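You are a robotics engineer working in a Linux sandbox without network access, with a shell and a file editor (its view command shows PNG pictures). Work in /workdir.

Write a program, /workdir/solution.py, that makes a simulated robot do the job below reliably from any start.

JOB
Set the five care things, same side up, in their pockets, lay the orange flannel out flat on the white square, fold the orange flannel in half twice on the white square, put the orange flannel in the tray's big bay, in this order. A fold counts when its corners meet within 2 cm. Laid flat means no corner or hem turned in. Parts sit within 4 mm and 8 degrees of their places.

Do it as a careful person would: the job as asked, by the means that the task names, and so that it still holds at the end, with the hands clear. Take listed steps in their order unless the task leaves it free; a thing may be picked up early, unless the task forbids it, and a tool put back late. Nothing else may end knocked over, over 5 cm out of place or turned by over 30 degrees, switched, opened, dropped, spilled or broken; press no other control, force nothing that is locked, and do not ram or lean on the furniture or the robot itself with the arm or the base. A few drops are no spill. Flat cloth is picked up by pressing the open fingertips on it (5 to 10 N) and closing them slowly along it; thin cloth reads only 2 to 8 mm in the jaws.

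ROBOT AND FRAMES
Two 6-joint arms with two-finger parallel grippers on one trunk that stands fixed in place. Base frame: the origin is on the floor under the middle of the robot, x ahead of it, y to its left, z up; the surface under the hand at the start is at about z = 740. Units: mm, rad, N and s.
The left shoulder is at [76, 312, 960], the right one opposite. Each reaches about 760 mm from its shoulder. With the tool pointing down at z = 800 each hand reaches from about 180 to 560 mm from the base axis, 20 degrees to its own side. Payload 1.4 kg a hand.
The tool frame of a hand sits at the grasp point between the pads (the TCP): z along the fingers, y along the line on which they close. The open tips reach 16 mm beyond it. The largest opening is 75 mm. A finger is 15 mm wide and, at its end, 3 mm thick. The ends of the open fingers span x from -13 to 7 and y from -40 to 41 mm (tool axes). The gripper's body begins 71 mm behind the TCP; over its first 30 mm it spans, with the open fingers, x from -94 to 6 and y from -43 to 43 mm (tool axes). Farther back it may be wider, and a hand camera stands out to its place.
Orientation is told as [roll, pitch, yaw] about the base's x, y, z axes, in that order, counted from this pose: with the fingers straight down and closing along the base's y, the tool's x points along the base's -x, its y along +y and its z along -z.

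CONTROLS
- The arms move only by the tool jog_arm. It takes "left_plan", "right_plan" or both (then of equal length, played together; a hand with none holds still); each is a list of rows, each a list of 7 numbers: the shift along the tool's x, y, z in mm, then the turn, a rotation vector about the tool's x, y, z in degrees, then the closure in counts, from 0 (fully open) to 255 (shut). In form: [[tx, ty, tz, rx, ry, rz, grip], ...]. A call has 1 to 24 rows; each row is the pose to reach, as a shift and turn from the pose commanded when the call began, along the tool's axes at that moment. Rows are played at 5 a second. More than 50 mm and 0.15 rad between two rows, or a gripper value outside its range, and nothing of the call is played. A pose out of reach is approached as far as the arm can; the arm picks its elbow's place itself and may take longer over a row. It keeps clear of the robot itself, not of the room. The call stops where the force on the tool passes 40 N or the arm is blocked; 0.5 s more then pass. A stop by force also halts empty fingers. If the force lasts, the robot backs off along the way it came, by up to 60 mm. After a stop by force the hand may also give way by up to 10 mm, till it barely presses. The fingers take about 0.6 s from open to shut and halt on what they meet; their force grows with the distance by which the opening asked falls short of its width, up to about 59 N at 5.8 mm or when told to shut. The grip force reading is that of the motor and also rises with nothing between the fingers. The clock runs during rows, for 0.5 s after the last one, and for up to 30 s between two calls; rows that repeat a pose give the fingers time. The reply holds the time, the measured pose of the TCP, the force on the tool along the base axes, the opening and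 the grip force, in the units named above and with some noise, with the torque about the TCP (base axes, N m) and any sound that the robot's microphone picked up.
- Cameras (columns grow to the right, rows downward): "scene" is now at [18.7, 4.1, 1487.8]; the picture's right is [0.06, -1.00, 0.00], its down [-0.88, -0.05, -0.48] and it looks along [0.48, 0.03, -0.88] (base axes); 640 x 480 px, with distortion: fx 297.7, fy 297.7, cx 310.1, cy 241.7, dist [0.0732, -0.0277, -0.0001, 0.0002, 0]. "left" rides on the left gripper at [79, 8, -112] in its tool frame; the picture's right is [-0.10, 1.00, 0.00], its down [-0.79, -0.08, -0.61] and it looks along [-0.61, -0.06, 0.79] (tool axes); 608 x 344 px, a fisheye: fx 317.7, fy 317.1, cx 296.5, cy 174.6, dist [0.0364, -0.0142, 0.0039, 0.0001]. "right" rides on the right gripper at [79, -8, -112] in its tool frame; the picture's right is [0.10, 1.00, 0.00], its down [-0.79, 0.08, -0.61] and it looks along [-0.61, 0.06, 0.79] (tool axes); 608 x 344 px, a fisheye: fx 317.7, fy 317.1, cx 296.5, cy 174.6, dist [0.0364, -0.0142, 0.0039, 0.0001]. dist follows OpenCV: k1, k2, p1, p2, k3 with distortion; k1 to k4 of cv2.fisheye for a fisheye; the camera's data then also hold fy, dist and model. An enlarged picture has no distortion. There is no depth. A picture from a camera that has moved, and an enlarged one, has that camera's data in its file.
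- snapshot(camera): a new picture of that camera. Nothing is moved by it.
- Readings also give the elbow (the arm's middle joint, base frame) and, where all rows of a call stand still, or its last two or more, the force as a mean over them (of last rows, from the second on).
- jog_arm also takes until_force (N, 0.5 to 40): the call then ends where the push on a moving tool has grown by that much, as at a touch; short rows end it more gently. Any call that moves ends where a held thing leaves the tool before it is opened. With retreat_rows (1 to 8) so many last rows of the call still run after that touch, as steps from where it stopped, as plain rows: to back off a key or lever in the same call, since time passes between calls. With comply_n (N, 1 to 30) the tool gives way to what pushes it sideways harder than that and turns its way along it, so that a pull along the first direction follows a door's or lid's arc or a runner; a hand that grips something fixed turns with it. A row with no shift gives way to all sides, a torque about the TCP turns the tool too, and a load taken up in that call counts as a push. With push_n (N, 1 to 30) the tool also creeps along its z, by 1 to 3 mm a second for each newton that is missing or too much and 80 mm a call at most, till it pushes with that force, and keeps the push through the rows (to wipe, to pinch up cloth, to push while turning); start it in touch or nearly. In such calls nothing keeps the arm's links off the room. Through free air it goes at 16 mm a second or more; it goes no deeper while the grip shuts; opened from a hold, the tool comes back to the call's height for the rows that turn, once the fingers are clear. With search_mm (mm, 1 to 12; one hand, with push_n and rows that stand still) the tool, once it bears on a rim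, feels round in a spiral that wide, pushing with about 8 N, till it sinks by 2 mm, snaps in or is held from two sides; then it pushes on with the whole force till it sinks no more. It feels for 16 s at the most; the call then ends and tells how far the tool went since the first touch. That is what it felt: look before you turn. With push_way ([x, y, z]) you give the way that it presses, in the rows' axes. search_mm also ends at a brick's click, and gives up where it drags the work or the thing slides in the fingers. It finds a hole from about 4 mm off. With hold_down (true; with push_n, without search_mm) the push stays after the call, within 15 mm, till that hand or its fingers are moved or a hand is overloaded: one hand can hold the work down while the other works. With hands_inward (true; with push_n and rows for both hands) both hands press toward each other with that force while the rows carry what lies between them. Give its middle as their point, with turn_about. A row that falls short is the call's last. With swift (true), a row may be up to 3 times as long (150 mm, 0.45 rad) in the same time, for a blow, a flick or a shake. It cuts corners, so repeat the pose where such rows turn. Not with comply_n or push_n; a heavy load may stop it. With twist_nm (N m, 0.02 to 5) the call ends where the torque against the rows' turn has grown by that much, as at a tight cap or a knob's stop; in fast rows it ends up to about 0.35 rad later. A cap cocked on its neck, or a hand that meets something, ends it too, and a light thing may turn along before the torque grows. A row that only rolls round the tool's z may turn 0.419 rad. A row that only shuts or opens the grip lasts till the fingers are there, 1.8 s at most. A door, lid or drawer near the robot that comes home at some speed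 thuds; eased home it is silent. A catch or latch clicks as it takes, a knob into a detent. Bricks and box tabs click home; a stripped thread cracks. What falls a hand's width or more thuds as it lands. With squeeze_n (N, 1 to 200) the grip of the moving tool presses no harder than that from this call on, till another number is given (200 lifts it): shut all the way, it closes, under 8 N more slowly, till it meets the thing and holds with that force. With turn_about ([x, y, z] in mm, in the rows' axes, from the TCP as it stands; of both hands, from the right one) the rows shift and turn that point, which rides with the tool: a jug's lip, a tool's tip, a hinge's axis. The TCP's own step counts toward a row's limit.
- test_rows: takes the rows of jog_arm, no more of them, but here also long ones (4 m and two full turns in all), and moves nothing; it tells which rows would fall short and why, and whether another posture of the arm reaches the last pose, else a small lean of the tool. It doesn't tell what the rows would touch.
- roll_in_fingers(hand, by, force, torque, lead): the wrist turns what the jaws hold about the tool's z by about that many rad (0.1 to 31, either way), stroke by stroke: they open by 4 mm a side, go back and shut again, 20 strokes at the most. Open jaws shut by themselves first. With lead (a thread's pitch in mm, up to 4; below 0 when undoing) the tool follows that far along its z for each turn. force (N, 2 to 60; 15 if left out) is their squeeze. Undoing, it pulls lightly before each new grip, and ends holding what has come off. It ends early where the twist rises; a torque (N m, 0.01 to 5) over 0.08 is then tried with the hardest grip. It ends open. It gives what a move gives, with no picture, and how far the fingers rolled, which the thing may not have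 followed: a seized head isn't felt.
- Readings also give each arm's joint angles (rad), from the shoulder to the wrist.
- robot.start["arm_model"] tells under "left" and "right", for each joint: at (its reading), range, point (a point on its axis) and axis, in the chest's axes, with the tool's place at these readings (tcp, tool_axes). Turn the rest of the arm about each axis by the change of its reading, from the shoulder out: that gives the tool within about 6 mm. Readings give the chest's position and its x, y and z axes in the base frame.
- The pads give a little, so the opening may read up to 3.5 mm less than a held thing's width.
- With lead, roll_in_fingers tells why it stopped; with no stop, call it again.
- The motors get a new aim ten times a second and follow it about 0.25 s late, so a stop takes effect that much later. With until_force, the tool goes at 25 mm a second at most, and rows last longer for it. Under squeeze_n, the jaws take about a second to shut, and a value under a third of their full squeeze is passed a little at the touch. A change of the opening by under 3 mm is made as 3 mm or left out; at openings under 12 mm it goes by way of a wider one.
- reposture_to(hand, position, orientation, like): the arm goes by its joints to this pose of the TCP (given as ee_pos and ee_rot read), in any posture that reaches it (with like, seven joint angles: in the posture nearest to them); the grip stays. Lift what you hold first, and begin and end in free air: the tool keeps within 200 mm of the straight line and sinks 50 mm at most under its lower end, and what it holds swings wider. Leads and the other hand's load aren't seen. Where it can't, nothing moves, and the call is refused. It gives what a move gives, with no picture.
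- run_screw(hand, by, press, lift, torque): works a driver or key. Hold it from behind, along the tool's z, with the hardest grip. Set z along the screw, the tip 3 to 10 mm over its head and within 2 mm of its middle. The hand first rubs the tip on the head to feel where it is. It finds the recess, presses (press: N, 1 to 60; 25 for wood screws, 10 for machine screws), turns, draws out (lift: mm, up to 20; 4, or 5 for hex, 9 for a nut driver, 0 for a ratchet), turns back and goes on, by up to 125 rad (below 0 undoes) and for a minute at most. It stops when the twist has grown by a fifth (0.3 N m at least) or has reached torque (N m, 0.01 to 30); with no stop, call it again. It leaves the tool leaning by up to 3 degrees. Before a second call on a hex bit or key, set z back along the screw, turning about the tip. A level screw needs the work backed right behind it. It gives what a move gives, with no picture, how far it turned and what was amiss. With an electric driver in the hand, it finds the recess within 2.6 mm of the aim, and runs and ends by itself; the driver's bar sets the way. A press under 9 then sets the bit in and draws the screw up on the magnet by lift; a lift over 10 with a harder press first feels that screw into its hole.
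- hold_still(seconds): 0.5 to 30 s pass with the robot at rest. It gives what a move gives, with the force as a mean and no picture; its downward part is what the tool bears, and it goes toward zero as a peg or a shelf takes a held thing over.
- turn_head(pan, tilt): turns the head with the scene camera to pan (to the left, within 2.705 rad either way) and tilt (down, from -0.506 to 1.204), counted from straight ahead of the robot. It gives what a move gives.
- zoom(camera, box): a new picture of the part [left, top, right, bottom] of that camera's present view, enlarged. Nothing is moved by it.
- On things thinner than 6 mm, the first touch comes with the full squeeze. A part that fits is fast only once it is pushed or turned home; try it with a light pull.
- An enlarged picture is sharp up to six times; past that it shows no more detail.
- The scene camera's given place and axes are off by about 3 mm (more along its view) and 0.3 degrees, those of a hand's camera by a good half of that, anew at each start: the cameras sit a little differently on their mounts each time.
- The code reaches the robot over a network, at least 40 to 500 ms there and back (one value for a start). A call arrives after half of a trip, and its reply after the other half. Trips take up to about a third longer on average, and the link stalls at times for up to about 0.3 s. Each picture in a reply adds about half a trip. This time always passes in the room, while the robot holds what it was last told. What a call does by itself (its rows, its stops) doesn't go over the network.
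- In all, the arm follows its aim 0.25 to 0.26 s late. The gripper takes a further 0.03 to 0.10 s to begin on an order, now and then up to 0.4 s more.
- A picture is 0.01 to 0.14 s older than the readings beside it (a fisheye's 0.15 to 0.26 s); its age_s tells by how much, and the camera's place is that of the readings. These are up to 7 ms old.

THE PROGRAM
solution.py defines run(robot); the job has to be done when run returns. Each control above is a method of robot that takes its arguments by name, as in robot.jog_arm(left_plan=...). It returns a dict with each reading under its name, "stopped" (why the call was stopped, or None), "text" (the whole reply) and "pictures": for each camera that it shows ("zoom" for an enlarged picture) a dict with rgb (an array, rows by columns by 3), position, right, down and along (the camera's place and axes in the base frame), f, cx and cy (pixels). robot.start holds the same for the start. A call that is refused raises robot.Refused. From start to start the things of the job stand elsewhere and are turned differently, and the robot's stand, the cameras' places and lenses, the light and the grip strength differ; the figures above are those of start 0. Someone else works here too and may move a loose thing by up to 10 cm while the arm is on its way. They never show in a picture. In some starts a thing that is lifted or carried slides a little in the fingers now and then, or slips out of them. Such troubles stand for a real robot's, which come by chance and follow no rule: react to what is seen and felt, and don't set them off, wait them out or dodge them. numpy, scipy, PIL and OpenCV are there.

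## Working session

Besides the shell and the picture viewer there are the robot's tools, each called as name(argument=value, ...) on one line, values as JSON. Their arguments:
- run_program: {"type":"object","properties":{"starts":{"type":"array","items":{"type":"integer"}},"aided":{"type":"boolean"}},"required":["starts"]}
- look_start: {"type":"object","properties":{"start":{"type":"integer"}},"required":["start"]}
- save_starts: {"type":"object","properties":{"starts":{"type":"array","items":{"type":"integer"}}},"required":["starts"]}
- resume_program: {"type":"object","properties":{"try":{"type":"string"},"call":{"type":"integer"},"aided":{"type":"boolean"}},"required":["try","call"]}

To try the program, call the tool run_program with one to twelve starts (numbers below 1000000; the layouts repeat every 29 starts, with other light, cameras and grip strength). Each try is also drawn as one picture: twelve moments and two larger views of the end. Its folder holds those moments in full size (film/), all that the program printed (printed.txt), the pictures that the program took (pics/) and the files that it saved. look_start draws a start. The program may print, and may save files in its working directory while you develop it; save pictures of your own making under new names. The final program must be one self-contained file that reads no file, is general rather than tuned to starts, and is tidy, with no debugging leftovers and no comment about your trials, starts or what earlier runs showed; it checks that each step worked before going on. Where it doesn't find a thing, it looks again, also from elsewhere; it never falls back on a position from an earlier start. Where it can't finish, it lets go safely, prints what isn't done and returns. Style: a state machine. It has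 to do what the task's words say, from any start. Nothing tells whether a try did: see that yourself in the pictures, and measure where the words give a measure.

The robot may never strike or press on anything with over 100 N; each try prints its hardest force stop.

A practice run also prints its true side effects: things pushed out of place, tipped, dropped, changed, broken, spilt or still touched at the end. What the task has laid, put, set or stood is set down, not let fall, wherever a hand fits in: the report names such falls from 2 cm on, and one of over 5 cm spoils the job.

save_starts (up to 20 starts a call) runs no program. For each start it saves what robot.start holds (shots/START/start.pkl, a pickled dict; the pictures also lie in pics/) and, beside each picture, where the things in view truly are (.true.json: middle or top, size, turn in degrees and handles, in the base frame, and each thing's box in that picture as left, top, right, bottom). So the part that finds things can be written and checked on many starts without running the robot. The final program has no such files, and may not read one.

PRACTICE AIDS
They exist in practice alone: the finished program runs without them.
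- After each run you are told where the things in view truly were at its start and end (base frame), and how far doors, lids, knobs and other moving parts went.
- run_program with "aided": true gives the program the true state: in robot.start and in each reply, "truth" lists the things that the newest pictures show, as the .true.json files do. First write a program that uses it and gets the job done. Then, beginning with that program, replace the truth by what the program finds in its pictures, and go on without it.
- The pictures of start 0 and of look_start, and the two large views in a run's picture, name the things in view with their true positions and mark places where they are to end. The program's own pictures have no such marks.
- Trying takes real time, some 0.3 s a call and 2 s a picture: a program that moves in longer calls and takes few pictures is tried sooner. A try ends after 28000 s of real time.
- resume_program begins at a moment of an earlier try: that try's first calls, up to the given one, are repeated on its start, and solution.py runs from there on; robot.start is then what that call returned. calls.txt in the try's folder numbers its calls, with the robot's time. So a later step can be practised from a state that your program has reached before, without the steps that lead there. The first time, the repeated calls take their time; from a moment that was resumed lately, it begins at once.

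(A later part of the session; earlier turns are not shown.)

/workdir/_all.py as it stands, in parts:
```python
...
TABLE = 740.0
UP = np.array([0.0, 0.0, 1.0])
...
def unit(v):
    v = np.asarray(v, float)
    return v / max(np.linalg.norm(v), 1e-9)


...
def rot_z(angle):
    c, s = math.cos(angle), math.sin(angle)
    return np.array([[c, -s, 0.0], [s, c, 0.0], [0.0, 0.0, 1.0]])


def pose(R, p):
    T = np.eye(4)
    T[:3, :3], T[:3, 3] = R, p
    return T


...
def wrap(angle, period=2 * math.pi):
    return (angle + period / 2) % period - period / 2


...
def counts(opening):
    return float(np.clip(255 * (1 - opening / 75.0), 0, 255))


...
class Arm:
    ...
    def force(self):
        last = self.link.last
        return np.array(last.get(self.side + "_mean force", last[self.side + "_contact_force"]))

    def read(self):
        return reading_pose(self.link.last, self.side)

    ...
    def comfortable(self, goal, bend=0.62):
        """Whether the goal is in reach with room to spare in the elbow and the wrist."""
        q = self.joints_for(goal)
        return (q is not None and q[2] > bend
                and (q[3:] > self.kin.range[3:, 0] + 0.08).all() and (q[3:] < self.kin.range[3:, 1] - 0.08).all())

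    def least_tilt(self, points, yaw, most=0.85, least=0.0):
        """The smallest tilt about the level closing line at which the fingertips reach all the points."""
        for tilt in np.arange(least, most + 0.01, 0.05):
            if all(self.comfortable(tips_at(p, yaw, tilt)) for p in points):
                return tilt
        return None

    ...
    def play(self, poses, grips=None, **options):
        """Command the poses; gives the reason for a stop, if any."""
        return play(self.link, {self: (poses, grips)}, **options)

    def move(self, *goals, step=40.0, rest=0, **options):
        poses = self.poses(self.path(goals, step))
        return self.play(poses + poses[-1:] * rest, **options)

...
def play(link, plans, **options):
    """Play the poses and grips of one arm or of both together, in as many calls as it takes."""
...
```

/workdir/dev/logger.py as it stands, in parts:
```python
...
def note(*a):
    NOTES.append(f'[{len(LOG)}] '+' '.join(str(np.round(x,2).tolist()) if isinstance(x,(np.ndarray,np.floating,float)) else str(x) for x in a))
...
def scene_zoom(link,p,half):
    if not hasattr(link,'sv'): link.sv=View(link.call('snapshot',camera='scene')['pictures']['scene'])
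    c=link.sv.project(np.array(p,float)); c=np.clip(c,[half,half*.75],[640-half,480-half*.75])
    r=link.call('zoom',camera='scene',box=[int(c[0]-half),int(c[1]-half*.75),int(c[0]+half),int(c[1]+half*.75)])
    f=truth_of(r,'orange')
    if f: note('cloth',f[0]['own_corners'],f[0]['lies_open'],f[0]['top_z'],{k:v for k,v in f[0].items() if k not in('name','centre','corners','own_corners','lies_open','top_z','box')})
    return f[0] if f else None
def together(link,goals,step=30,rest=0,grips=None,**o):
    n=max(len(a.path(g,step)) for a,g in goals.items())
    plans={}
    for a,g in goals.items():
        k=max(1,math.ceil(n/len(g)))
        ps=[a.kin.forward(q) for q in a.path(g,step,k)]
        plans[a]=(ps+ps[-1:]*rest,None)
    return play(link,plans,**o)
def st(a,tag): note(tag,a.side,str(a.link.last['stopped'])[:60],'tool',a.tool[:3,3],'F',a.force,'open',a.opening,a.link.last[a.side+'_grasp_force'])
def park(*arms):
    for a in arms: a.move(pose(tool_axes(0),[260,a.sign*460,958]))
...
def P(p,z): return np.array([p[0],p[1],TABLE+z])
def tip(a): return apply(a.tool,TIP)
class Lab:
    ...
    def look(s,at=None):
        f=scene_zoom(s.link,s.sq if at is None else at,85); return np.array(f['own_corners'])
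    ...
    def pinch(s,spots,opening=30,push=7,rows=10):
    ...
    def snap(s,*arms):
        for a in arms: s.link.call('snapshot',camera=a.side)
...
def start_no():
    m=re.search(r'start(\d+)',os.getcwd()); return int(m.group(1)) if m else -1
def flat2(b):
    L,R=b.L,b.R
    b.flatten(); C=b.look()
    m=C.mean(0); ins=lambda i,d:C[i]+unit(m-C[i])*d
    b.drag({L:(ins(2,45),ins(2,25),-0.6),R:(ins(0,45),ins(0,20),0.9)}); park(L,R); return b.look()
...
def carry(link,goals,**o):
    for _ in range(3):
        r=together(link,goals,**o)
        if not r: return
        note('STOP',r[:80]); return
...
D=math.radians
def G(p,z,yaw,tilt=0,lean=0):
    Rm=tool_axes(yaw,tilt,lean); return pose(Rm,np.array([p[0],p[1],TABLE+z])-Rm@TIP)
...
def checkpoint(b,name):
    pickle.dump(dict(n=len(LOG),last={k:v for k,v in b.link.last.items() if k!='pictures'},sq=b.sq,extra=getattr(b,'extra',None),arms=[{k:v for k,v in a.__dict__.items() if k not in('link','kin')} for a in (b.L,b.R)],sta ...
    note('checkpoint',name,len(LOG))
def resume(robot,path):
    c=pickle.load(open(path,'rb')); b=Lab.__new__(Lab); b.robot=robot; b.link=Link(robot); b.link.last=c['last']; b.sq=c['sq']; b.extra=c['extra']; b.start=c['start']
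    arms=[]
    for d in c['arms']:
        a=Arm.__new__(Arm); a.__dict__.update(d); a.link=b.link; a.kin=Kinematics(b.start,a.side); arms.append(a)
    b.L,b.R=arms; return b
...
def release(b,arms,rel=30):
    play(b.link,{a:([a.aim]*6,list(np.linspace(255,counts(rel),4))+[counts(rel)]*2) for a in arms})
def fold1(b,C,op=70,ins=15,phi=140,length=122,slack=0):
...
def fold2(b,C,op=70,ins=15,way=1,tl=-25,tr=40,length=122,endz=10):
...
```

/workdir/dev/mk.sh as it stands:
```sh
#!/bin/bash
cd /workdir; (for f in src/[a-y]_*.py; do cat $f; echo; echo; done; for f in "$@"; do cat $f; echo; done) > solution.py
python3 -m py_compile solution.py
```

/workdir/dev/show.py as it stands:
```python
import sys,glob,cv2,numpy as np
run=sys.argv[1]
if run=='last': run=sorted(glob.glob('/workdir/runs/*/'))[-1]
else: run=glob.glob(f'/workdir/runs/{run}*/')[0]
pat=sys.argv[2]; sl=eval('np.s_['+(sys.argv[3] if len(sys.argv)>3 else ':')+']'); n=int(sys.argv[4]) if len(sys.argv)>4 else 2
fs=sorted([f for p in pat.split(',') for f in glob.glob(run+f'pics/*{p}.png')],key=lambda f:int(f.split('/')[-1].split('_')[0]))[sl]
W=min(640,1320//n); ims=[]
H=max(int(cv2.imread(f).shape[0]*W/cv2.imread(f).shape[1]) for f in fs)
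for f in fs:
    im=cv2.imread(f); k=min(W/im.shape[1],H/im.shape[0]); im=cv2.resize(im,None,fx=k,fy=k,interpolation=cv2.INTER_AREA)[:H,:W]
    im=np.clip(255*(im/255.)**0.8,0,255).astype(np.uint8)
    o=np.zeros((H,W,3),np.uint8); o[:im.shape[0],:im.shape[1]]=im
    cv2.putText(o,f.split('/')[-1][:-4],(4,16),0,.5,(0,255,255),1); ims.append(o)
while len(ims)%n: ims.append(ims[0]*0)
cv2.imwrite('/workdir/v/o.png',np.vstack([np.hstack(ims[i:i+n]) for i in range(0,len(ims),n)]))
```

```bash
cd /workdir && cat >> dev/logger.py <<'E'
def downway(a): return (a.aim[:3,:3].T@-UP).round(3).tolist()
def lowered(T,d): return pose(T[:3,:3],T[:3,3]-UP*d)
def pinch2(s,spots,opening=30,push=7,rows=10,mode='pos',depth=5):
    link=s.link
    for a in spots: a.grip=counts(opening)
    together(link,{a:[G(p,60,y,t)] for a,(p,y,t) in spots.items()},step=45)
    together(link,{a:[G(p,14,y,t)] for a,(p,y,t) in spots.items()},step=10,rest=2)
    for a in spots:
        a.play([a.aim]*8,push_n=push,push_way=downway(a)); st(a,'touch')
        if mode=='seq':
            for _ in range(3):
                n=max(2,int(rows*a.opening/opening))
                if not a.play([a.aim]*(n+2),list(np.linspace(counts(a.opening),255,n))+[255]*2,push_n=push,push_way=downway(a)): break
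    if mode=='pos':
        low={a:lowered(a.aim,depth) for a in spots}
        play(link,{a:([low[a]]*3,None) for a in spots})
        for a in spots: st(a,'pressed')
        for _ in range(3):
            n=max(2,int(rows*max(a.opening for a in spots)/opening))
            if not play(link,{a:([low[a]]*(n+2),list(np.linspace(counts(a.opening),255,n))+[255]*2) for a in spots}): break
    for a,(p,y,t) in spots.items(): st(a,'pinch'); note('miss',(tip(a)-P(p,0)))
E
cat > dev/e11.py <<'E'
@guarded
def run(robot):
    b=resume(robot,'/workdir/runs/015_start87/ck_f1.pkl'); L,R,link=b.L,b.R,b.link
    for a,p,y,t in((R,b.sq+[-100,-130,0],D(50),D(40)),(L,b.sq+[110,110,0],D(50),D(-20)),(L,b.sq+[-50,170,0],D(-90),D(20))):
        a.grip=counts(55); a.move(G(p,60,y,t)); a.move(G(p,14,y,t),step=10,rest=2); note('hover',tip(a)-P(p,0))
        a.play([a.aim]*8,push_n=7,push_way=downway(a)); note('touch',tip(a)-P(p,0),a.force)
        T=a.aim
        for d in (0,2,4,6,8,11):
            a.play([lowered(T,d)]*3); note(d,tip(a)-P(p,0),a.force)
        a.move(G(p,80,y,t)); park(a)
    C=b.look()
    Lab.pinch=pinch2
    fold2(b,C,op=55,way=-1,tl=-20)
E
dev/mk.sh dev/logger.py dev/e11.py
```

```text
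(no output)
```

resume_program(try="015_start87", call=52, aided=true)

```text
start 87: the program ran to its end; ended at 141 s after 11 calls; force stops 0; side effects: none; picture: runs/016_start87/film.png
truly, at the start (base frame, mm): wooden care tray middle [550.0, -190.0, 751.0], turned 153.0 degrees; small wax tin middle [418.0, 399.0, 753.0], turned -83.0 degrees; crepe eraser middle [727.0, -449.0, 754.0], turned 77.0 degrees; small wax tin middle [494.0, -426.0, 753.0], turned 133.0 degrees; cream jar middle [551.0, 378.0, 764.0], turned -99.0 degrees; welt brush middle [682.0, 381.0, 758.0], turned 80.0 degrees; orange flannel middle [468.0, 167.0, 749.0], its own corners [[376.0, 80.0, 741.0], [512.0, 12.0, 743.0], [565.0, 255.0, 741.0], [421.0, 317.0, 741.0]], 57% lying open; white square top [397.0, 180.0, 740.0], turned -90.0 degrees; tray's big bay top [609.0, -220.0, 745.0], turned 153.0 degrees
truly, at the end (base frame, mm): wooden care tray middle [550.0, -190.0, 751.0], turned 153.0 degrees; small wax tin middle [418.0, 399.0, 753.0], turned -83.0 degrees; crepe eraser middle [727.0, -449.0, 754.0], turned 77.0 degrees; small wax tin middle [494.0, -426.0, 753.0], turned 133.0 degrees; cream jar middle [551.0, 378.0, 764.0], turned -99.0 degrees; welt brush middle [682.0, 381.0, 758.0], turned 80.0 degrees; orange flannel middle [379.0, 171.0, 743.0], its own corners [[517.0, 140.0, 741.0], [520.0, 139.0, 743.0], [313.0, 290.0, 742.0], [310.0, 290.0, 741.0]], 52% lying open; white square top [397.0, 180.0, 740.0], turned -90.0 degrees; tray's big bay top [609.0, -220.0, 745.0], turned 153.0 degrees
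EXC
```

```bash
cd /workdir && cut -c1-160 runs/016_start87/notes.txt
```

```text
[2] hover [-1.28, -5.05, 11.38]
[3] touch [-0.71, -2.16, 11.28] [-1.54, -3.65, 7.32]
[4] 0 [-0.71, -2.16, 11.28] [0.75, 0.68, -1.45]
[5] 2 [-0.91, -2.29, 10.78] [0.1, -0.2, 0.36]
[6] 4 [-1.49, -3.33, 8.57] [-0.03, -0.48, 0.7]
[7] 6 [-1.79, -4.18, 6.38] [0.07, -0.27, 1.14]
[8] 8 [-2.41, -4.29, 4.62] [-0.95, -2.34, 4.75]
[9] 11 [-2.46, -4.41, 3.89] [-4.13, -8.47, 17.03]
[11] Traceback (most recent call last):
  File "solution.py", line 621, in run
    try: body(robot)
         ~~~~^^^^^^^
  File "solution.py", line 820, in run
    a.grip=counts(55); a.move(G(p,60,y,t)); a.move(G(p,14,y,t),step=10,rest=2); note('hover',tip(a)-P(p,0))
                       ~~~~~~^^^^^^^^^^^^^
  File "solution.py", line 564, in move
    poses = self.poses(self.path(goals, step))
                       ~~~~~~~~~^^^^^^^^^^^^^
  File "solution.py", line 530, in path
    raise Trouble(f"the {self.side} hand does not reach {np.round(goal[:3, 3])}")
<run_path>.Trouble: the left hand does not reach [512. 296. 814.]
```

```bash
cd /workdir && python3 - <<'E'
import pickle
s,LOG,_=pickle.load(open('runs/016_start87/log.pkl','rb'))
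for i in (1,2,3):
    n,k,r=LOG[i]; print({a:(b if 'plan' not in a else b[-1]) for a,b in k.items()}); print([l for l in r['text'].split('\n') if not l.startswith(('left','chest','head'))])
E
```

```text
{'right_plan': [30.334, 2.159, 35.335, 0.0, 0.0, -0.0, 68.0]}
['time_s: 127.6', 'right_ee_pos: [292.9, 45.4, 766.8]', 'right_ee_rot: [-0.058, -0.693, 0.915]', 'right_contact_force: [-0.8, 0.4, 1.0]', 'right_mean force: [-0.28, -0.45, 1.13]', 'right_ft_torque: [-0.02, 0.01, -0.05]', 'right_opening: 55.3', 'right_grasp_force: 0.0', 'right_joint angles: [1.018, 0.536, 0.0, 2.241, -0.321, 1.693, 0.08]', 'right_elbow: [141.0, -168.0, 1187.1]', "right joints allow a turn about the tool's z of: [0.349, -1.571]"]
{'right_plan': [0.0, 0.0, 0.0, 0.0, 0.0, 0.0, 68.0], 'push_n': 7, 'push_way': [0.654, 0.046, 0.755]}
['time_s: 129.8', 'right_ee_pos: [293.5, 48.1, 766.6]', 'right_ee_rot: [-0.052, -0.705, 0.92]', 'right_contact_force: [0.0, 1.7, -1.2]', 'right_mean force: [-1.54, -3.65, 7.32]', 'right_ft_torque: [0.02, 0.01, 0.0]', 'right_opening: 55.3', 'right_grasp_force: 0.0', 'right_joint angles: [1.018, 0.539, 0.0, 2.241, -0.339, 1.686, 0.075]', 'right_elbow: [142.0, -167.0, 1186.0]', "right joints allow a turn about the tool's z of: [0.349, -1.571]"]
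{'right_plan': [0.0, 0.0, 0.0, 0.0, 0.0, 0.0, 68.0]}
['time_s: 131.1', 'right_ee_pos: [293.5, 48.1, 766.6]', 'right_ee_rot: [-0.052, -0.705, 0.92]', 'right_contact_force: [0.5, 0.7, -1.8]', 'right_mean force: [0.75, 0.68, -1.45]', 'right_ft_torque: [0.02, 0.01, -0.01]', 'right_opening: 55.3', 'right_grasp_force: 0.1', 'right_joint angles: [1.018, 0.539, 0.0, 2.241, -0.339, 1.686, 0.075]', 'right_elbow: [142.0, -167.0, 1186.0]', "right joints allow a turn about the tool's z of: [0.349, -1.571]"]
```

```bash
cd /workdir && python3 - <<'E'
s=open('dev/logger.py').read()
s=s[:s.index('def pinch2')]+'''def pinch2(s,spots,opening=30,push=7,rows=10,mode='pos'):
    link=s.link
    for a in spots: a.grip=counts(opening)
    together(link,{a:[G(p,60,y,t)] for a,(p,y,t) in spots.items()},step=45)
    together(link,{a:[G(p,14,y,t)] for a,(p,y,t) in spots.items()},step=10,rest=3)
    for a,(p,y,t) in spots.items(): note('hover',tip(a)-P(p,0))
    low={a:pose(a.aim[:3,:3],a.aim[:3,3]+(P(p,0)-tip(a))*[.7,.7,0]) for a,(p,y,t) in spots.items()}
    for i in range(14):
        F={a:a.force[2] for a in spots}
        if all(f>push-1.5 for f in F.values()): break
        low={a:lowered(low[a],0 if F[a]>push-1.5 else 1.0 if F[a]>3 else 2.0 if tip(a)[2]<TABLE+8 else 3.5) for a in spots}
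        play(link,{a:([low[a]]*3,None) for a in spots})
    for a,(p,y,t) in spots.items(): note('pressed',i,tip(a)-P(p,0),a.force)
    if mode=='seq':
        for a in spots:
            for _ in range(3):
                n=max(2,int(rows*a.opening/opening))
                if not a.play([a.aim]*(n+2),list(np.linspace(counts(a.opening),255,n))+[255]*2,push_n=push,push_way=downway(a)): break
    if mode=='pos':
        for _ in range(3):
            n=max(2,int(rows*max(a.opening for a in spots)/opening))
            if not play(link,{a:([low[a]]*(n+2),list(np.linspace(counts(a.opening),255,n))+[255]*2) for a in spots}): break
    for a,(p,y,t) in spots.items(): note('pinched',tip(a)-P(p,0),a.force,a.opening)
Lab.pinch=pinch2
'''
open('dev/logger.py','w').write(s)
E
cat > dev/e11.py <<'E'
@guarded
def run(robot):
    b=resume(robot,'/workdir/runs/015_start87/ck_f1.pkl'); L,R,link=b.L,b.R,b.link
    C=b.look()
    fold2(b,C,op=55,way=-1,tl=-20); checkpoint(b,'f2')
E
dev/mk.sh dev/logger.py dev/e11.py
```

```text
(no output)
```

resume_program(try="015_start87", call=52, aided=true)

```text
start 87: the program ran to its end; ended at 177 s after 23 calls; force stops 0; side effects: none; picture: runs/017_start87/film.png
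truly, at the start (base frame, mm): wooden care tray middle [550.0, -190.0, 751.0], turned 153.0 degrees; small wax tin middle [418.0, 399.0, 753.0], turned -83.0 degrees; crepe eraser middle [727.0, -449.0, 754.0], turned 77.0 degrees; small wax tin middle [494.0, -426.0, 753.0], turned 133.0 degrees; cream jar middle [551.0, 378.0, 764.0], turned -99.0 degrees; welt brush middle [682.0, 381.0, 758.0], turned 80.0 degrees; orange flannel middle [468.0, 167.0, 749.0], its own corners [[376.0, 80.0, 741.0], [512.0, 12.0, 743.0], [565.0, 255.0, 741.0], [421.0, 317.0, 741.0]], 57% lying open; white square top [397.0, 180.0, 740.0], turned -90.0 degrees; tray's big bay top [609.0, -220.0, 745.0], turned 153.0 degrees
truly, at the end (base frame, mm): wooden care tray middle [550.0, -190.0, 751.0], turned 153.0 degrees; small wax tin middle [418.0, 399.0, 753.0], turned -83.0 degrees; crepe eraser middle [727.0, -449.0, 754.0], turned 77.0 degrees; small wax tin middle [494.0, -426.0, 753.0], turned 133.0 degrees; cream jar middle [551.0, 378.0, 764.0], turned -99.0 degrees; welt brush middle [682.0, 381.0, 758.0], turned 80.0 degrees; orange flannel middle [389.0, 162.0, 746.0], its own corners [[369.0, 243.0, 741.0], [388.0, 236.0, 741.0], [359.0, 244.0, 742.0], [364.0, 248.0, 742.0]], 28% lying open; white square top [397.0, 180.0, 740.0], turned -90.0 degrees; tray's big bay top [609.0, -220.0, 745.0], turned 153.0 degrees
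```

```bash
cd /workdir && cut -c1-160 runs/017_start87/notes.txt; python3 dev/show.py last zoom,left "-4:" 4
```

```text
[2] cloth [[517.0, 140.0, 741.0], [520.0, 139.0, 743.0], [313.0, 290.0, 742.0], [310.0, 290.0, 741.0]] 0.52 757.0 {}
[4] hover [0.2, 0.26, 14.01]
[4] hover [-2.29, -3.98, 10.54]
[11] pressed 7 [-0.75, -0.98, 6.04] [-0.28, 2.12, 7.09]
[11] pressed 7 [3.38, 3.99, 6.72] [-1.14, -1.65, 6.8]
[12] pinched [-2.64, -5.03, 6.45] [-0.95, 0.87, 4.68] 3.8
[12] pinched [7.8, 6.14, 7.04] [-1.08, -1.81, 5.41] 2.2
[16] cloth [[361.0, 249.0, 775.0], [366.0, 247.0, 780.0], [346.0, 251.0, 782.0], [356.0, 253.0, 777.0]] 0.11 909.0 {}
[23] cloth [[369.0, 243.0, 741.0], [388.0, 236.0, 741.0], [359.0, 244.0, 742.0], [364.0, 248.0, 742.0]] 0.28 771.0 {}
[23] gaps2 [[-1.0, 0.25, -0.5], [18.0, -6.75, -0.5], [-11.0, 1.25, 0.5], [-6.0, 5.25, 0.5]]
[23] checkpoint f2 23
```

View /workdir/v/o.png

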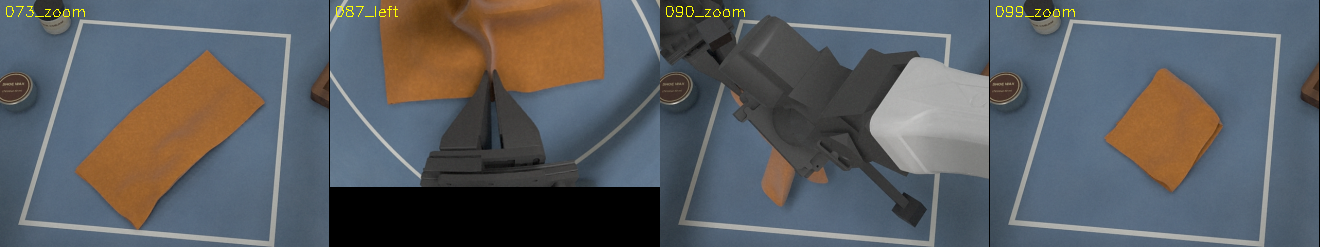

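```bash
cd /workdir && tail -1 runs/017_start87/calls.txt && cat >> dev/logger.py <<'E'
def transfer(b,C,mid,yaw_off,op=55,lift=120,where=0,drag=40):
    R,link=b.R,b.link
    u,w=b.extra
    bay=np.array([609,-220,745.]); tray_yaw=D(153)
    a0=math.atan2(w[1],w[0])+yaw_off
    p=mid+where
    t0=R.least_tilt([P(p,0),P(p,lift)],a0); note('tilt',t0)
    b.pinch({R:(p,a0,t0)},op,7,16)
    carry(link,{R:[G(p,lift,a0,t0)]},step=12,rest=2); b.look(); b.snap(b.L)
    turn=wrap(tray_yaw-math.atan2(w[1],w[0])+D(45),math.pi/2)-D(45); a1=a0+turn; note('turn',math.degrees(turn))
    q=bay+rot_z(turn)@(p-mid)
    t1=R.least_tilt([P(q,0),P(q,lift)],a1)
    carry(link,{R:[G(q,lift,a1,t1)]},step=20,rest=4); b.look(bay)
    carry(link,{R:[G(q,16,a1,t1)]},step=10,rest=2); b.look(bay)
    R.play([R.aim]*8,list(np.linspace(255,counts(op),6))+[counts(op)]*2)
    R.move(G(q,90,a1,t1),step=12); park(R); C=b.look(bay); note('gaps3',C-C.mean(0)); return C
E
cat > dev/e11.py <<'E'
@guarded
def run(robot):
    b=resume(robot,'/workdir/runs/017_start87/ck_f2.pkl'); L,R,link=b.L,b.R,b.link
    f=scene_zoom(link,b.sq,85)
    transfer(b,None,np.array(f['centre']),0,op=50)
E
dev/mk.sh dev/logger.py dev/e11.py
```

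```text
75 177.0 s zoom
```

resume_program(try="017_start87", call=75, aided=true)

```text
start 87: the program ran to its end; ended at 222 s after 19 calls; force stops 0; side effects: none; picture: runs/018_start87/film.png
truly, at the start (base frame, mm): wooden care tray middle [550.0, -190.0, 751.0], turned 153.0 degrees; small wax tin middle [418.0, 399.0, 753.0], turned -83.0 degrees; crepe eraser middle [727.0, -449.0, 754.0], turned 77.0 degrees; small wax tin middle [494.0, -426.0, 753.0], turned 133.0 degrees; cream jar middle [551.0, 378.0, 764.0], turned -99.0 degrees; welt brush middle [682.0, 381.0, 758.0], turned 80.0 degrees; orange flannel middle [468.0, 167.0, 749.0], its own corners [[376.0, 80.0, 741.0], [512.0, 12.0, 743.0], [565.0, 255.0, 741.0], [421.0, 317.0, 741.0]], 57% lying open; white square top [397.0, 180.0, 740.0], turned -90.0 degrees; tray's big bay top [609.0, -220.0, 745.0], turned 153.0 degrees
truly, at the end (base frame, mm): wooden care tray middle [550.0, -190.0, 751.0], turned 153.0 degrees; small wax tin middle [418.0, 399.0, 753.0], turned -83.0 degrees; crepe eraser middle [727.0, -449.0, 754.0], turned 77.0 degrees; small wax tin middle [494.0, -426.0, 753.0], turned 133.0 degrees; cream jar middle [551.0, 378.0, 764.0], turned -99.0 degrees; welt brush middle [682.0, 381.0, 758.0], turned 80.0 degrees; orange flannel middle [608.0, -212.0, 756.0], its own corners [[666.0, -134.0, 765.0], [670.0, -150.0, 746.0], [660.0, -217.0, 753.0], [651.0, -243.0, 749.0]], 27% lying open; white square top [397.0, 180.0, 740.0], turned -90.0 degrees
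```

```bash
cd /workdir && cut -c1-160 runs/018_start87/notes.txt; python3 dev/show.py last zoom,left "-5:" 5
```

```text
[2] cloth [[369.0, 243.0, 741.0], [388.0, 236.0, 741.0], [359.0, 244.0, 742.0], [364.0, 248.0, 742.0]] 0.28 771.0 {}
[2] tilt 0.45
[4] hover [-2.2, -4.75, 11.74]
[6] pressed 2 [0.62, 1.47, 9.91] [-3.16, -4.65, 6.08]
[7] pinched [0.23, 6.5, 9.81] [-0.8, -0.3, 5.69] 3.4
[9] cloth [[377.0, 248.0, 741.0], [396.0, 240.0, 741.0], [402.0, 221.0, 803.0], [420.0, 213.0, 793.0]] 0.17 866.0 {}
[10] turn -80.98
[13] cloth [[664.0, -125.0, 768.0], [670.0, -143.0, 746.0], [672.0, -220.0, 811.0], [667.0, -224.0, 799.0]] 0.2 878.0 {}
[15] cloth [[666.0, -132.0, 766.0], [670.0, -149.0, 746.0], [660.0, -221.0, 749.0], [654.0, -240.0, 749.0]] 0.26 782.0 {}
[19] cloth [[666.0, -134.0, 765.0], [670.0, -150.0, 746.0], [660.0, -217.0, 753.0], [651.0, -243.0, 749.0]] 0.27 788.0 {}
[19] gaps3 [[4.25, 52.0, 11.75], [8.25, 36.0, -7.25], [-1.75, -31.0, -0.25], [-10.75, -57.0, -4.25]]
```

View /workdir/v/o.png

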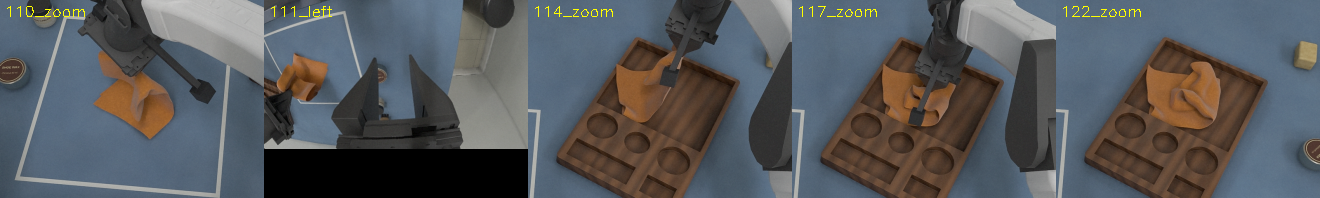

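```bash
cd /workdir && python3 - <<'E'
s=open('dev/logger.py').read()
s=s[:s.index('def transfer')]+'''def transfer(b,mid,off,a0,op=55,lift=170,run=150):
    R,link=b.R,b.link
    u,w=b.extra
    bay=np.array([609,-220,745.]); tray_yaw=D(153)
    p=mid+off
    t0=R.least_tilt([P(p,0)],a0) or 0; note('tilt',t0)
    b.pinch({R:(p,a0,t0)},op,7,16); b.snap(R)
    way=unit(off)
    def at(p,z,a):
        for l in (0,.15,.3,.45,.6,.7):
            for sg in (1,-1):
                if R.comfortable(G(p,z,a,t0,l*sg)): return G(p,z,a,t0,l*sg)
        return G(p,z,a,t0)
    carry(link,{R:[at(p+way*k,z,a0) for k,z in((0,30),(-15,80),(-40,lift))]},step=12,rest=2); b.look(); b.snap(b.L)
    turn=wrap(tray_yaw-math.atan2(u[1],u[0])+D(-10),math.pi/2)-D(-10)
    if way@u<.9: turn=turn
    a1=a0+turn; note('turn',math.degrees(turn))
    q=bay+rot_z(turn)@off; way=rot_z(turn)@way; length=2*np.linalg.norm(off)+15
    carry(link,{R:[at(q-way*run,lift,a1)]},step=20,rest=4); b.look(bay)
    carry(link,{R:[at(q-way*run*(1-s),14+length*z,a1) for s,z in((0,1),(.22,.9),(.44,.74),(.66,.5),(.85,.22),(1,0))]},step=10,rest=2); b.look(bay)
    R.play([R.aim]*8,list(np.linspace(255,counts(op),6))+[counts(op)]*2)
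    R.move(at(q,90,a1),step=12); park(R); C=b.look(bay); note('gaps3',C-C.mean(0)); return C
'''
open('dev/logger.py','w').write(s)
E
cat > dev/e11.py <<'E'
@guarded
def run(robot):
    b=resume(robot,'/workdir/runs/017_start87/ck_f2.pkl'); L,R,link=b.L,b.R,b.link
    f=scene_zoom(link,b.sq,85); u,w=b.extra
    transfer(b,np.array(f['centre'])*[1,1,0]+[0,0,740],u*45,math.atan2(u[1],u[0])+math.pi,op=55,run=130)
E
dev/mk.sh dev/logger.py dev/e11.py
```

```text
(no output)
```

resume_program(try="017_start87", call=75, aided=true)

```text
start 87: the program ran to its end; ended at 177 s after 2 calls; force stops 0; side effects: none; picture: runs/019_start87/film.png
truly, at the start (base frame, mm): wooden care tray middle [550.0, -190.0, 751.0], turned 153.0 degrees; small wax tin middle [418.0, 399.0, 753.0], turned -83.0 degrees; crepe eraser middle [727.0, -449.0, 754.0], turned 77.0 degrees; small wax tin middle [494.0, -426.0, 753.0], turned 133.0 degrees; cream jar middle [551.0, 378.0, 764.0], turned -99.0 degrees; welt brush middle [682.0, 381.0, 758.0], turned 80.0 degrees; orange flannel middle [468.0, 167.0, 749.0], its own corners [[376.0, 80.0, 741.0], [512.0, 12.0, 743.0], [565.0, 255.0, 741.0], [421.0, 317.0, 741.0]], 57% lying open; white square top [397.0, 180.0, 740.0], turned -90.0 degrees; tray's big bay top [609.0, -220.0, 745.0], turned 153.0 degrees
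truly, at the end (base frame, mm): wooden care tray middle [550.0, -190.0, 751.0], turned 153.0 degrees; small wax tin middle [418.0, 399.0, 753.0], turned -83.0 degrees; crepe eraser middle [727.0, -449.0, 754.0], turned 77.0 degrees; small wax tin middle [494.0, -426.0, 753.0], turned 133.0 degrees; cream jar middle [551.0, 378.0, 764.0], turned -99.0 degrees; welt brush middle [682.0, 381.0, 758.0], turned 80.0 degrees; orange flannel middle [389.0, 162.0, 746.0], its own corners [[369.0, 243.0, 741.0], [388.0, 236.0, 741.0], [359.0, 244.0, 742.0], [364.0, 248.0, 742.0]], 28% lying open; white square top [397.0, 180.0, 740.0], turned -90.0 degrees; tray's big bay top [609.0, -220.0, 745.0], turned 153.0 degrees
EXC
```

```bash
cd /workdir && cut -c1-160 runs/019_start87/notes.txt; python3 dev/show.py last zoom,left,right "-6:" 3
```

```text
[2] cloth [[369.0, 243.0, 741.0], [388.0, 236.0, 741.0], [359.0, 244.0, 742.0], [364.0, 248.0, 742.0]] 0.28 771.0 {}
[2] tilt 0
[2] Traceback (most recent call last):
  File "solution.py", line 621, in run
    try: body(robot)
         ~~~~^^^^^^^
  File "solution.py", line 847, in run
    transfer(b,np.array(f['centre'])*[1,1,0]+[0,0,740],u*45,math.atan2(u[1],u[0])+math.pi,op=55,run=130)
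    ~~~~~~~~^^^^^^^^^^^^^^^^^^^^^^^^^^^^^^^^^^^^^^^^^^^^^^^^^^^^^^^^^^^^^^^^^^^^^^^^^^^^^^^^^^^^^^^^^^^^
  File "solution.py", line 826, in transfer
    b.pinch({R:(p,a0,t0)},op,7,16); b.snap(R)
    ~~~~~~~^^^^^^^^^^^^^^^^^^^^^^^
  File "solution.py", line 799, in pinch2
    together(link,{a:[G(p,60,y,t)] for a,(p,y,t) in spots.items()},step=45)
    ~~~~~~~~^^^^^^^^^^^^^^^^^^^^^^^^^^^^^^^^^^^^^^^^^^^^^^^^^^^^^^^^^^^^^^^
  File "solution.py", line 652, in together
    n=max(len(a.path(g,step)) for a,g in goals.items())
  File "solution.py", line 652, in <genexpr>
    n=max(len(a.path(g,step)) for a,g in goals.items())
              ~~~~~~^^^^^^^^
  File "solution.py", line 530, in path
    raise Trouble(f"the {self.side} hand does not reach {np.round(goal[:3, 3])}")
<run_path>.Trouble: the right hand does not reach [423. 137. 816.]
```

View /workdir/v/o.png

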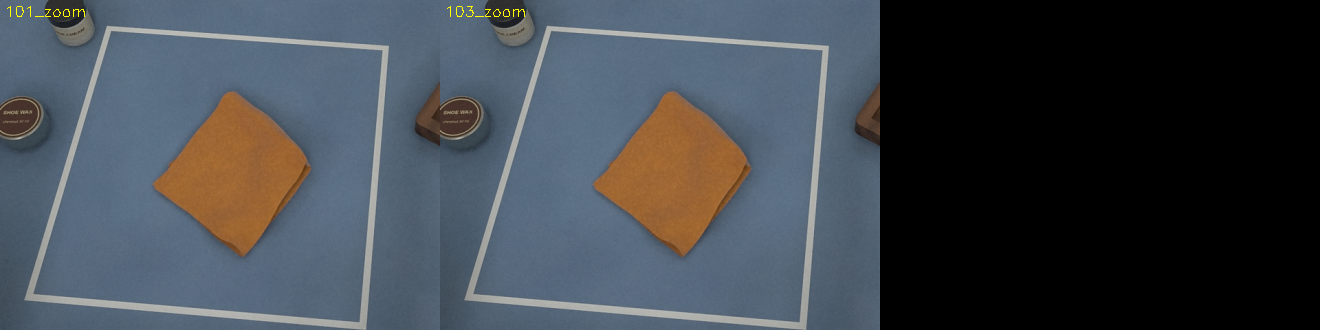

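```bash
cd /workdir && python3 - <<'E'
s=open('dev/logger.py').read()
s+='''
ARC=((0,1),(.22,.92),(.44,.77),(.66,.53),(.85,.26),(1,0))
def near_ok(a,p,z,yaw,tilt,lo,hi,leans=(0,)):
    c=[(abs(t-tilt)+abs(l),t,l) for t in np.append(np.arange(lo,hi+.01,.07),tilt) for l in leans]
    for _,t,l in sorted(c):
        if a.comfortable(G(p,z,yaw,t,l),.5): return G(p,z,yaw,t,l)
    note('no pose',a.side,p,z); return G(p,z,yaw,tilt)
def fold2(b,C,op=55,ins=15,tl=-15,tr=42,length=122,endz=10,run=160,shift=80):
    L,R,link=b.L,b.R,b.link
    r,l=(C[0]+C[1])/2,(C[2]+C[3])/2; u=unit((l-r)*[1,1,0]); w=np.cross(u,UP); a=math.atan2(w[1],w[0]); m=(r+l)/2
    spot={L:m-w*ins,R:m-w*(118-ins)}; t={L:D(tl),R:D(tr)}
    b.pinch({k:(spot[k],a,t[k]) for k in spot},op,8,16)
    rng={L:(-.5,.0),R:(.6,.8)}
    at=lambda k,d,z:near_ok(k,spot[k]+d,z,a,t[k],*rng[k],leans=(0,.2,-.2,.4,-.4))
    carry(link,{k:[at(k,0,z) for z in (50,100,150)] for k in spot},step=14,rest=1)
    end=b.sq-w*shift-u*58-(spot[L]+spot[R])/2; end[2]=0
    carry(link,{k:[at(k,end+u*(run+15),150)] for k in spot},step=14,rest=4); b.look()
    carry(link,{k:[at(k,end+u*run*(1-s),endz+z*(length-endz)) for s,z in ARC] for k in spot},step=10,rest=2)
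    release(b,spot,35)
    together(link,{k:[at(k,end-u*15,60)] for k in spot},step=10)
    park(L,R); C=b.look(); note('gaps2',C-C.mean(0)); b.extra=(-u,w); return C
'''
open('dev/logger.py','w').write(s)
E
cat > dev/e10.py <<'E'
@guarded
def run(robot):
    b=Lab(robot); L,R,link=b.L,b.R,b.link
    C=flat2(b); NOTES[:]=NOTES[-1:]; checkpoint(b,'flat')
    k=start_no()//29
    C=fold1(b,C,op=[50,55,50,55][k]); checkpoint(b,'f1')
    C=fold2(b,C,op=[50,55,55,50][k],run=[150,150,180,180][k]); checkpoint(b,'f2')
    f=scene_zoom(link,b.sq,85); u,w=b.extra; mid=np.array(f['centre'])*[1,1,0]+[0,0,740]
    if k%2==0: transfer(b,mid,u*42,math.atan2(u[1],u[0]),op=55,run=130)
    else: transfer(b,mid,(u-w)*38,math.atan2((w-u)[1],(w-u)[0]),op=55,run=150,lift=200)
E
dev/mk.sh dev/logger.py dev/e10.py
```

```text
(no output)
```

run_program(starts=[0,29,58,87], aided=true)

```text
start 0: the program ran to its end; ended at 212 s after 96 calls; force stops 0; side effects: flannel is still touched; picture: runs/020_start0/film.png
truly, at the start (base frame, mm): wooden care tray middle [550.0, -190.0, 751.0], turned 153.0 degrees; small wax tin middle [418.0, 399.0, 753.0], turned -83.0 degrees; crepe eraser middle [727.0, -449.0, 754.0], turned 77.0 degrees; small wax tin middle [494.0, -426.0, 753.0], turned 133.0 degrees; cream jar middle [551.0, 378.0, 764.0], turned -99.0 degrees; welt brush middle [682.0, 381.0, 758.0], turned 80.0 degrees; orange flannel middle [468.0, 167.0, 749.0], its own corners [[376.0, 80.0, 741.0], [512.0, 12.0, 743.0], [565.0, 255.0, 741.0], [421.0, 317.0, 741.0]], 57% lying open; white square top [397.0, 180.0, 740.0], turned -90.0 degrees; tray's big bay top [609.0, -220.0, 745.0], turned 153.0 degrees
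truly, at the end (base frame, mm): wooden care tray middle [550.0, -190.0, 751.0], turned 153.0 degrees; small wax tin middle [418.0, 399.0, 753.0], turned -83.0 degrees; crepe eraser middle [727.0, -449.0, 754.0], turned 77.0 degrees; small wax tin middle [494.0, -426.0, 753.0], turned 133.0 degrees; cream jar middle [551.0, 378.0, 764.0], turned -99.0 degrees; welt brush middle [682.0, 381.0, 758.0], turned 80.0 degrees; orange flannel middle [519.0, -161.0, 882.0], its own corners [[526.0, -127.0, 810.0], [524.0, -154.0, 816.0], [550.0, -99.0, 848.0], [481.0, -152.0, 791.0]], 16% lying open; white square top [397.0, 180.0, 740.0], turned -90.0 degrees; tray's big bay top [609.0, -220.0, 745.0], turned 153.0 degrees
EXC

start 29: the program ran to its end; ended at 238 s after 99 calls; force stops 0; side effects: none; picture: runs/020_start29/film.png
truly, at the start (base frame, mm): wooden care tray middle [550.0, -190.0, 751.0], turned 153.0 degrees; small wax tin middle [418.0, 399.0, 753.0], turned -83.0 degrees; crepe eraser middle [727.0, -449.0, 754.0], turned 77.0 degrees; small wax tin middle [494.0, -426.0, 753.0], turned 133.0 degrees; cream jar middle [551.0, 378.0, 764.0], turned -99.0 degrees; welt brush middle [682.0, 381.0, 758.0], turned 80.0 degrees; orange flannel middle [468.0, 167.0, 749.0], its own corners [[376.0, 80.0, 741.0], [512.0, 12.0, 743.0], [565.0, 255.0, 741.0], [421.0, 317.0, 741.0]], 57% lying open; white square top [397.0, 180.0, 740.0], turned -90.0 degrees; tray's big bay top [609.0, -220.0, 745.0], turned 153.0 degrees
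truly, at the end (base frame, mm): wooden care tray middle [550.0, -190.0, 751.0], turned 153.0 degrees; small wax tin middle [418.0, 399.0, 753.0], turned -83.0 degrees; crepe eraser middle [727.0, -449.0, 754.0], turned 77.0 degrees; small wax tin middle [494.0, -426.0, 753.0], turned 133.0 degrees; cream jar middle [551.0, 378.0, 764.0], turned -99.0 degrees; welt brush middle [682.0, 381.0, 758.0], turned 80.0 degrees; orange flannel middle [604.0, -219.0, 758.0], its own corners [[584.0, -139.0, 756.0], [658.0, -179.0, 746.0], [553.0, -146.0, 746.0], [566.0, -136.0, 746.0]], 27% lying open; white square top [397.0, 180.0, 740.0], turned -90.0 degrees; tray's big bay top [609.0, -220.0, 745.0], turned 153.0 degrees

start 58: the program ran to its end; ended at 208 s after 90 calls; force stops 0; side effects: flannel is still touched; picture: runs/020_start58/film.png
truly, at the start (base frame, mm): wooden care tray middle [550.0, -190.0, 751.0], turned 153.0 degrees; small wax tin middle [418.0, 399.0, 753.0], turned -83.0 degrees; crepe eraser middle [727.0, -449.0, 754.0], turned 77.0 degrees; small wax tin middle [494.0, -426.0, 753.0], turned 133.0 degrees; cream jar middle [551.0, 378.0, 764.0], turned -99.0 degrees; welt brush middle [682.0, 381.0, 758.0], turned 80.0 degrees; orange flannel middle [468.0, 167.0, 749.0], its own corners [[376.0, 80.0, 741.0], [512.0, 12.0, 743.0], [565.0, 255.0, 741.0], [421.0, 317.0, 741.0]], 57% lying open; white square top [397.0, 180.0, 740.0], turned -90.0 degrees; tray's big bay top [609.0, -220.0, 745.0], turned 153.0 degrees
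truly, at the end (base frame, mm): wooden care tray middle [550.0, -190.0, 751.0], turned 153.0 degrees; small wax tin middle [418.0, 399.0, 753.0], turned -83.0 degrees; crepe eraser middle [727.0, -449.0, 754.0], turned 77.0 degrees; small wax tin middle [494.0, -426.0, 753.0], turned 133.0 degrees; cream jar middle [551.0, 378.0, 764.0], turned -99.0 degrees; welt brush middle [682.0, 381.0, 758.0], turned 80.0 degrees; orange flannel middle [520.0, -170.0, 875.0], its own corners [[510.0, -153.0, 790.0], [570.0, -119.0, 809.0], [512.0, -101.0, 858.0], [484.0, -121.0, 832.0]], 18% lying open; white square top [397.0, 180.0, 740.0], turned -90.0 degrees; tray's big bay top [609.0, -220.0, 745.0], turned 153.0 degrees
EXC

start 87: the program ran to its end; ended at 241 s after 97 calls; force stops 0; side effects: none; picture: runs/020_start87/film.png
truly, at the start (base frame, mm): wooden care tray middle [550.0, -190.0, 751.0], turned 153.0 degrees; small wax tin middle [418.0, 399.0, 753.0], turned -83.0 degrees; crepe eraser middle [727.0, -449.0, 754.0], turned 77.0 degrees; small wax tin middle [494.0, -426.0, 753.0], turned 133.0 degrees; cream jar middle [551.0, 378.0, 764.0], turned -99.0 degrees; welt brush middle [682.0, 381.0, 758.0], turned 80.0 degrees; orange flannel middle [468.0, 167.0, 749.0], its own corners [[376.0, 80.0, 741.0], [512.0, 12.0, 743.0], [565.0, 255.0, 741.0], [421.0, 317.0, 741.0]], 57% lying open; white square top [397.0, 180.0, 740.0], turned -90.0 degrees; tray's big bay top [609.0, -220.0, 745.0], turned 153.0 degrees
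truly, at the end (base frame, mm): wooden care tray middle [550.0, -190.0, 751.0], turned 153.0 degrees; small wax tin middle [418.0, 399.0, 753.0], turned -83.0 degrees; crepe eraser middle [727.0, -449.0, 754.0], turned 77.0 degrees; small wax tin middle [494.0, -426.0, 753.0], turned 133.0 degrees; cream jar middle [551.0, 378.0, 764.0], turned -99.0 degrees; welt brush middle [682.0, 381.0, 758.0], turned 80.0 degrees; orange flannel middle [603.0, -215.0, 761.0], its own corners [[541.0, -189.0, 746.0], [588.0, -137.0, 746.0], [580.0, -126.0, 746.0], [535.0, -194.0, 751.0]], 25% lying open; white square top [397.0, 180.0, 740.0], turned -90.0 degrees; tray's big bay top [609.0, -220.0, 745.0], turned 153.0 degrees
```

```bash
cd /workdir; for s in 0 29 58 87; do echo == $s; grep -E 'gaps|pinched|Trouble|Error|STOP|no pose' runs/020_start$s/notes.txt | cut -c1-170; done; python3 dev/multi.py 020 zoom "[4,6,8,-3,-1]"
```

```text
== 0
[48] pinched [2.55, 2.34, 3.93] [-0.94, -0.9, 8.17] 2.0
[48] pinched [-0.79, 1.33, 2.46] [-1.18, 0.22, 9.93] 2.4
[58] gaps1 [3.0, -6.0, 2.0] [9.0, -2.0, 1.0]
[71] pinched [-2.79, -3.98, 7.21] [0.66, 0.53, 1.31] 2.2
[71] pinched [5.47, 7.82, 7.05] [0.4, -0.22, 3.18] 2.0
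[81] gaps2 [[-2.75, -15.5, 0.0], [47.25, 3.5, 0.0], [41.25, 39.5, 0.0], [-85.75, -27.5, 0.0]]
[90] pinched [-5.54, -2.18, 5.75] [-0.16, -1.15, 7.71] 3.2
    raise Trouble(f"the {self.side} hand does not reach {np.round(goal[:3, 3])}")
<run_path>.Trouble: the right hand does not reach [ 632. -232.  792.]
== 29
[47] pinched [2.33, 1.02, 3.67] [-0.29, -0.31, 7.57] 2.1
[47] pinched [0.3, 1.65, 1.16] [-1.33, 0.25, 7.94] 2.3
[57] gaps1 [18.0, 25.0, 0.0] [13.0, 16.0, 0.0]
[66] pinched [-2.03, -3.38, 7.61] [1.98, 0.16, 0.09] 6.2
[66] pinched [0.22, 3.51, 6.37] [-0.01, 0.03, 0.48] 0.0
[76] gaps2 [[-12.25, 8.25, 6.5], [37.75, -42.75, -8.5], [-14.25, 20.25, 9.5], [-11.25, 14.25, -7.5]]
[86] pinched [-5.24, -2.95, 4.38] [-1.54, -1.13, 8.03] 3.0
[99] gaps3 [[-6.25, 11.0, 7.5], [67.75, -29.0, -2.5], [-37.25, 4.0, -2.5], [-24.25, 14.0, -2.5]]
== 58
[46] pinched [1.18, 1.08, 5.17] [-0.41, -0.7, 7.01] 2.2
[46] pinched [-0.25, 1.88, 1.6] [-1.09, 0.14, 7.23] 2.2
[56] gaps1 [4.0, -8.0, 2.0] [9.0, -1.0, 1.0]
[66] pinched [-3.49, -1.67, 5.65] [0.26, 1.46, 6.88] 4.0
[66] pinched [4.04, 9.44, 8.41] [-0.55, -0.34, 4.21] 2.8
[76] gaps2 [[-11.0, 0.0, -0.25], [16.0, -7.0, -0.25], [9.0, 4.0, -0.25], [-14.0, 3.0, 0.75]]
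[84] pinched [-0.3, 1.61, 6.23] [-1.42, -1.62, 6.17] 3.6
    raise Trouble(f"the {self.side} hand does not reach {np.round(goal[:3, 3])}")
<run_path>.Trouble: the right hand does not reach [ 632. -232.  792.]
== 87
[45] pinched [1.24, 3.23, 5.98] [0.15, 0.27, 7.66] 2.1
[45] pinched [2.27, 1.28, 1.32] [-1.76, 0.38, 7.53] 2.4
[55] gaps1 [7.0, -3.0, 2.0] [7.0, -2.0, 1.0]
[64] pinched [-1.1, -4.48, 4.94] [1.2, 1.21, 6.49] 2.5
[64] pinched [6.62, 6.26, 9.12] [-0.27, -0.57, 4.15] 2.0
[74] gaps2 [[-50.5, -49.75, 0.0], [73.5, 31.25, 0.0], [47.5, 51.25, 0.0], [-70.5, -32.75, 0.0]]
[84] pinched [1.21, -1.27, 6.35] [1.12, 1.46, 5.51] 3.8
[97] gaps3 [[-20.0, -27.5, -1.25], [27.0, 24.5, -1.25], [19.0, 35.5, -1.25], [-26.0, -32.5, 3.75]]
```

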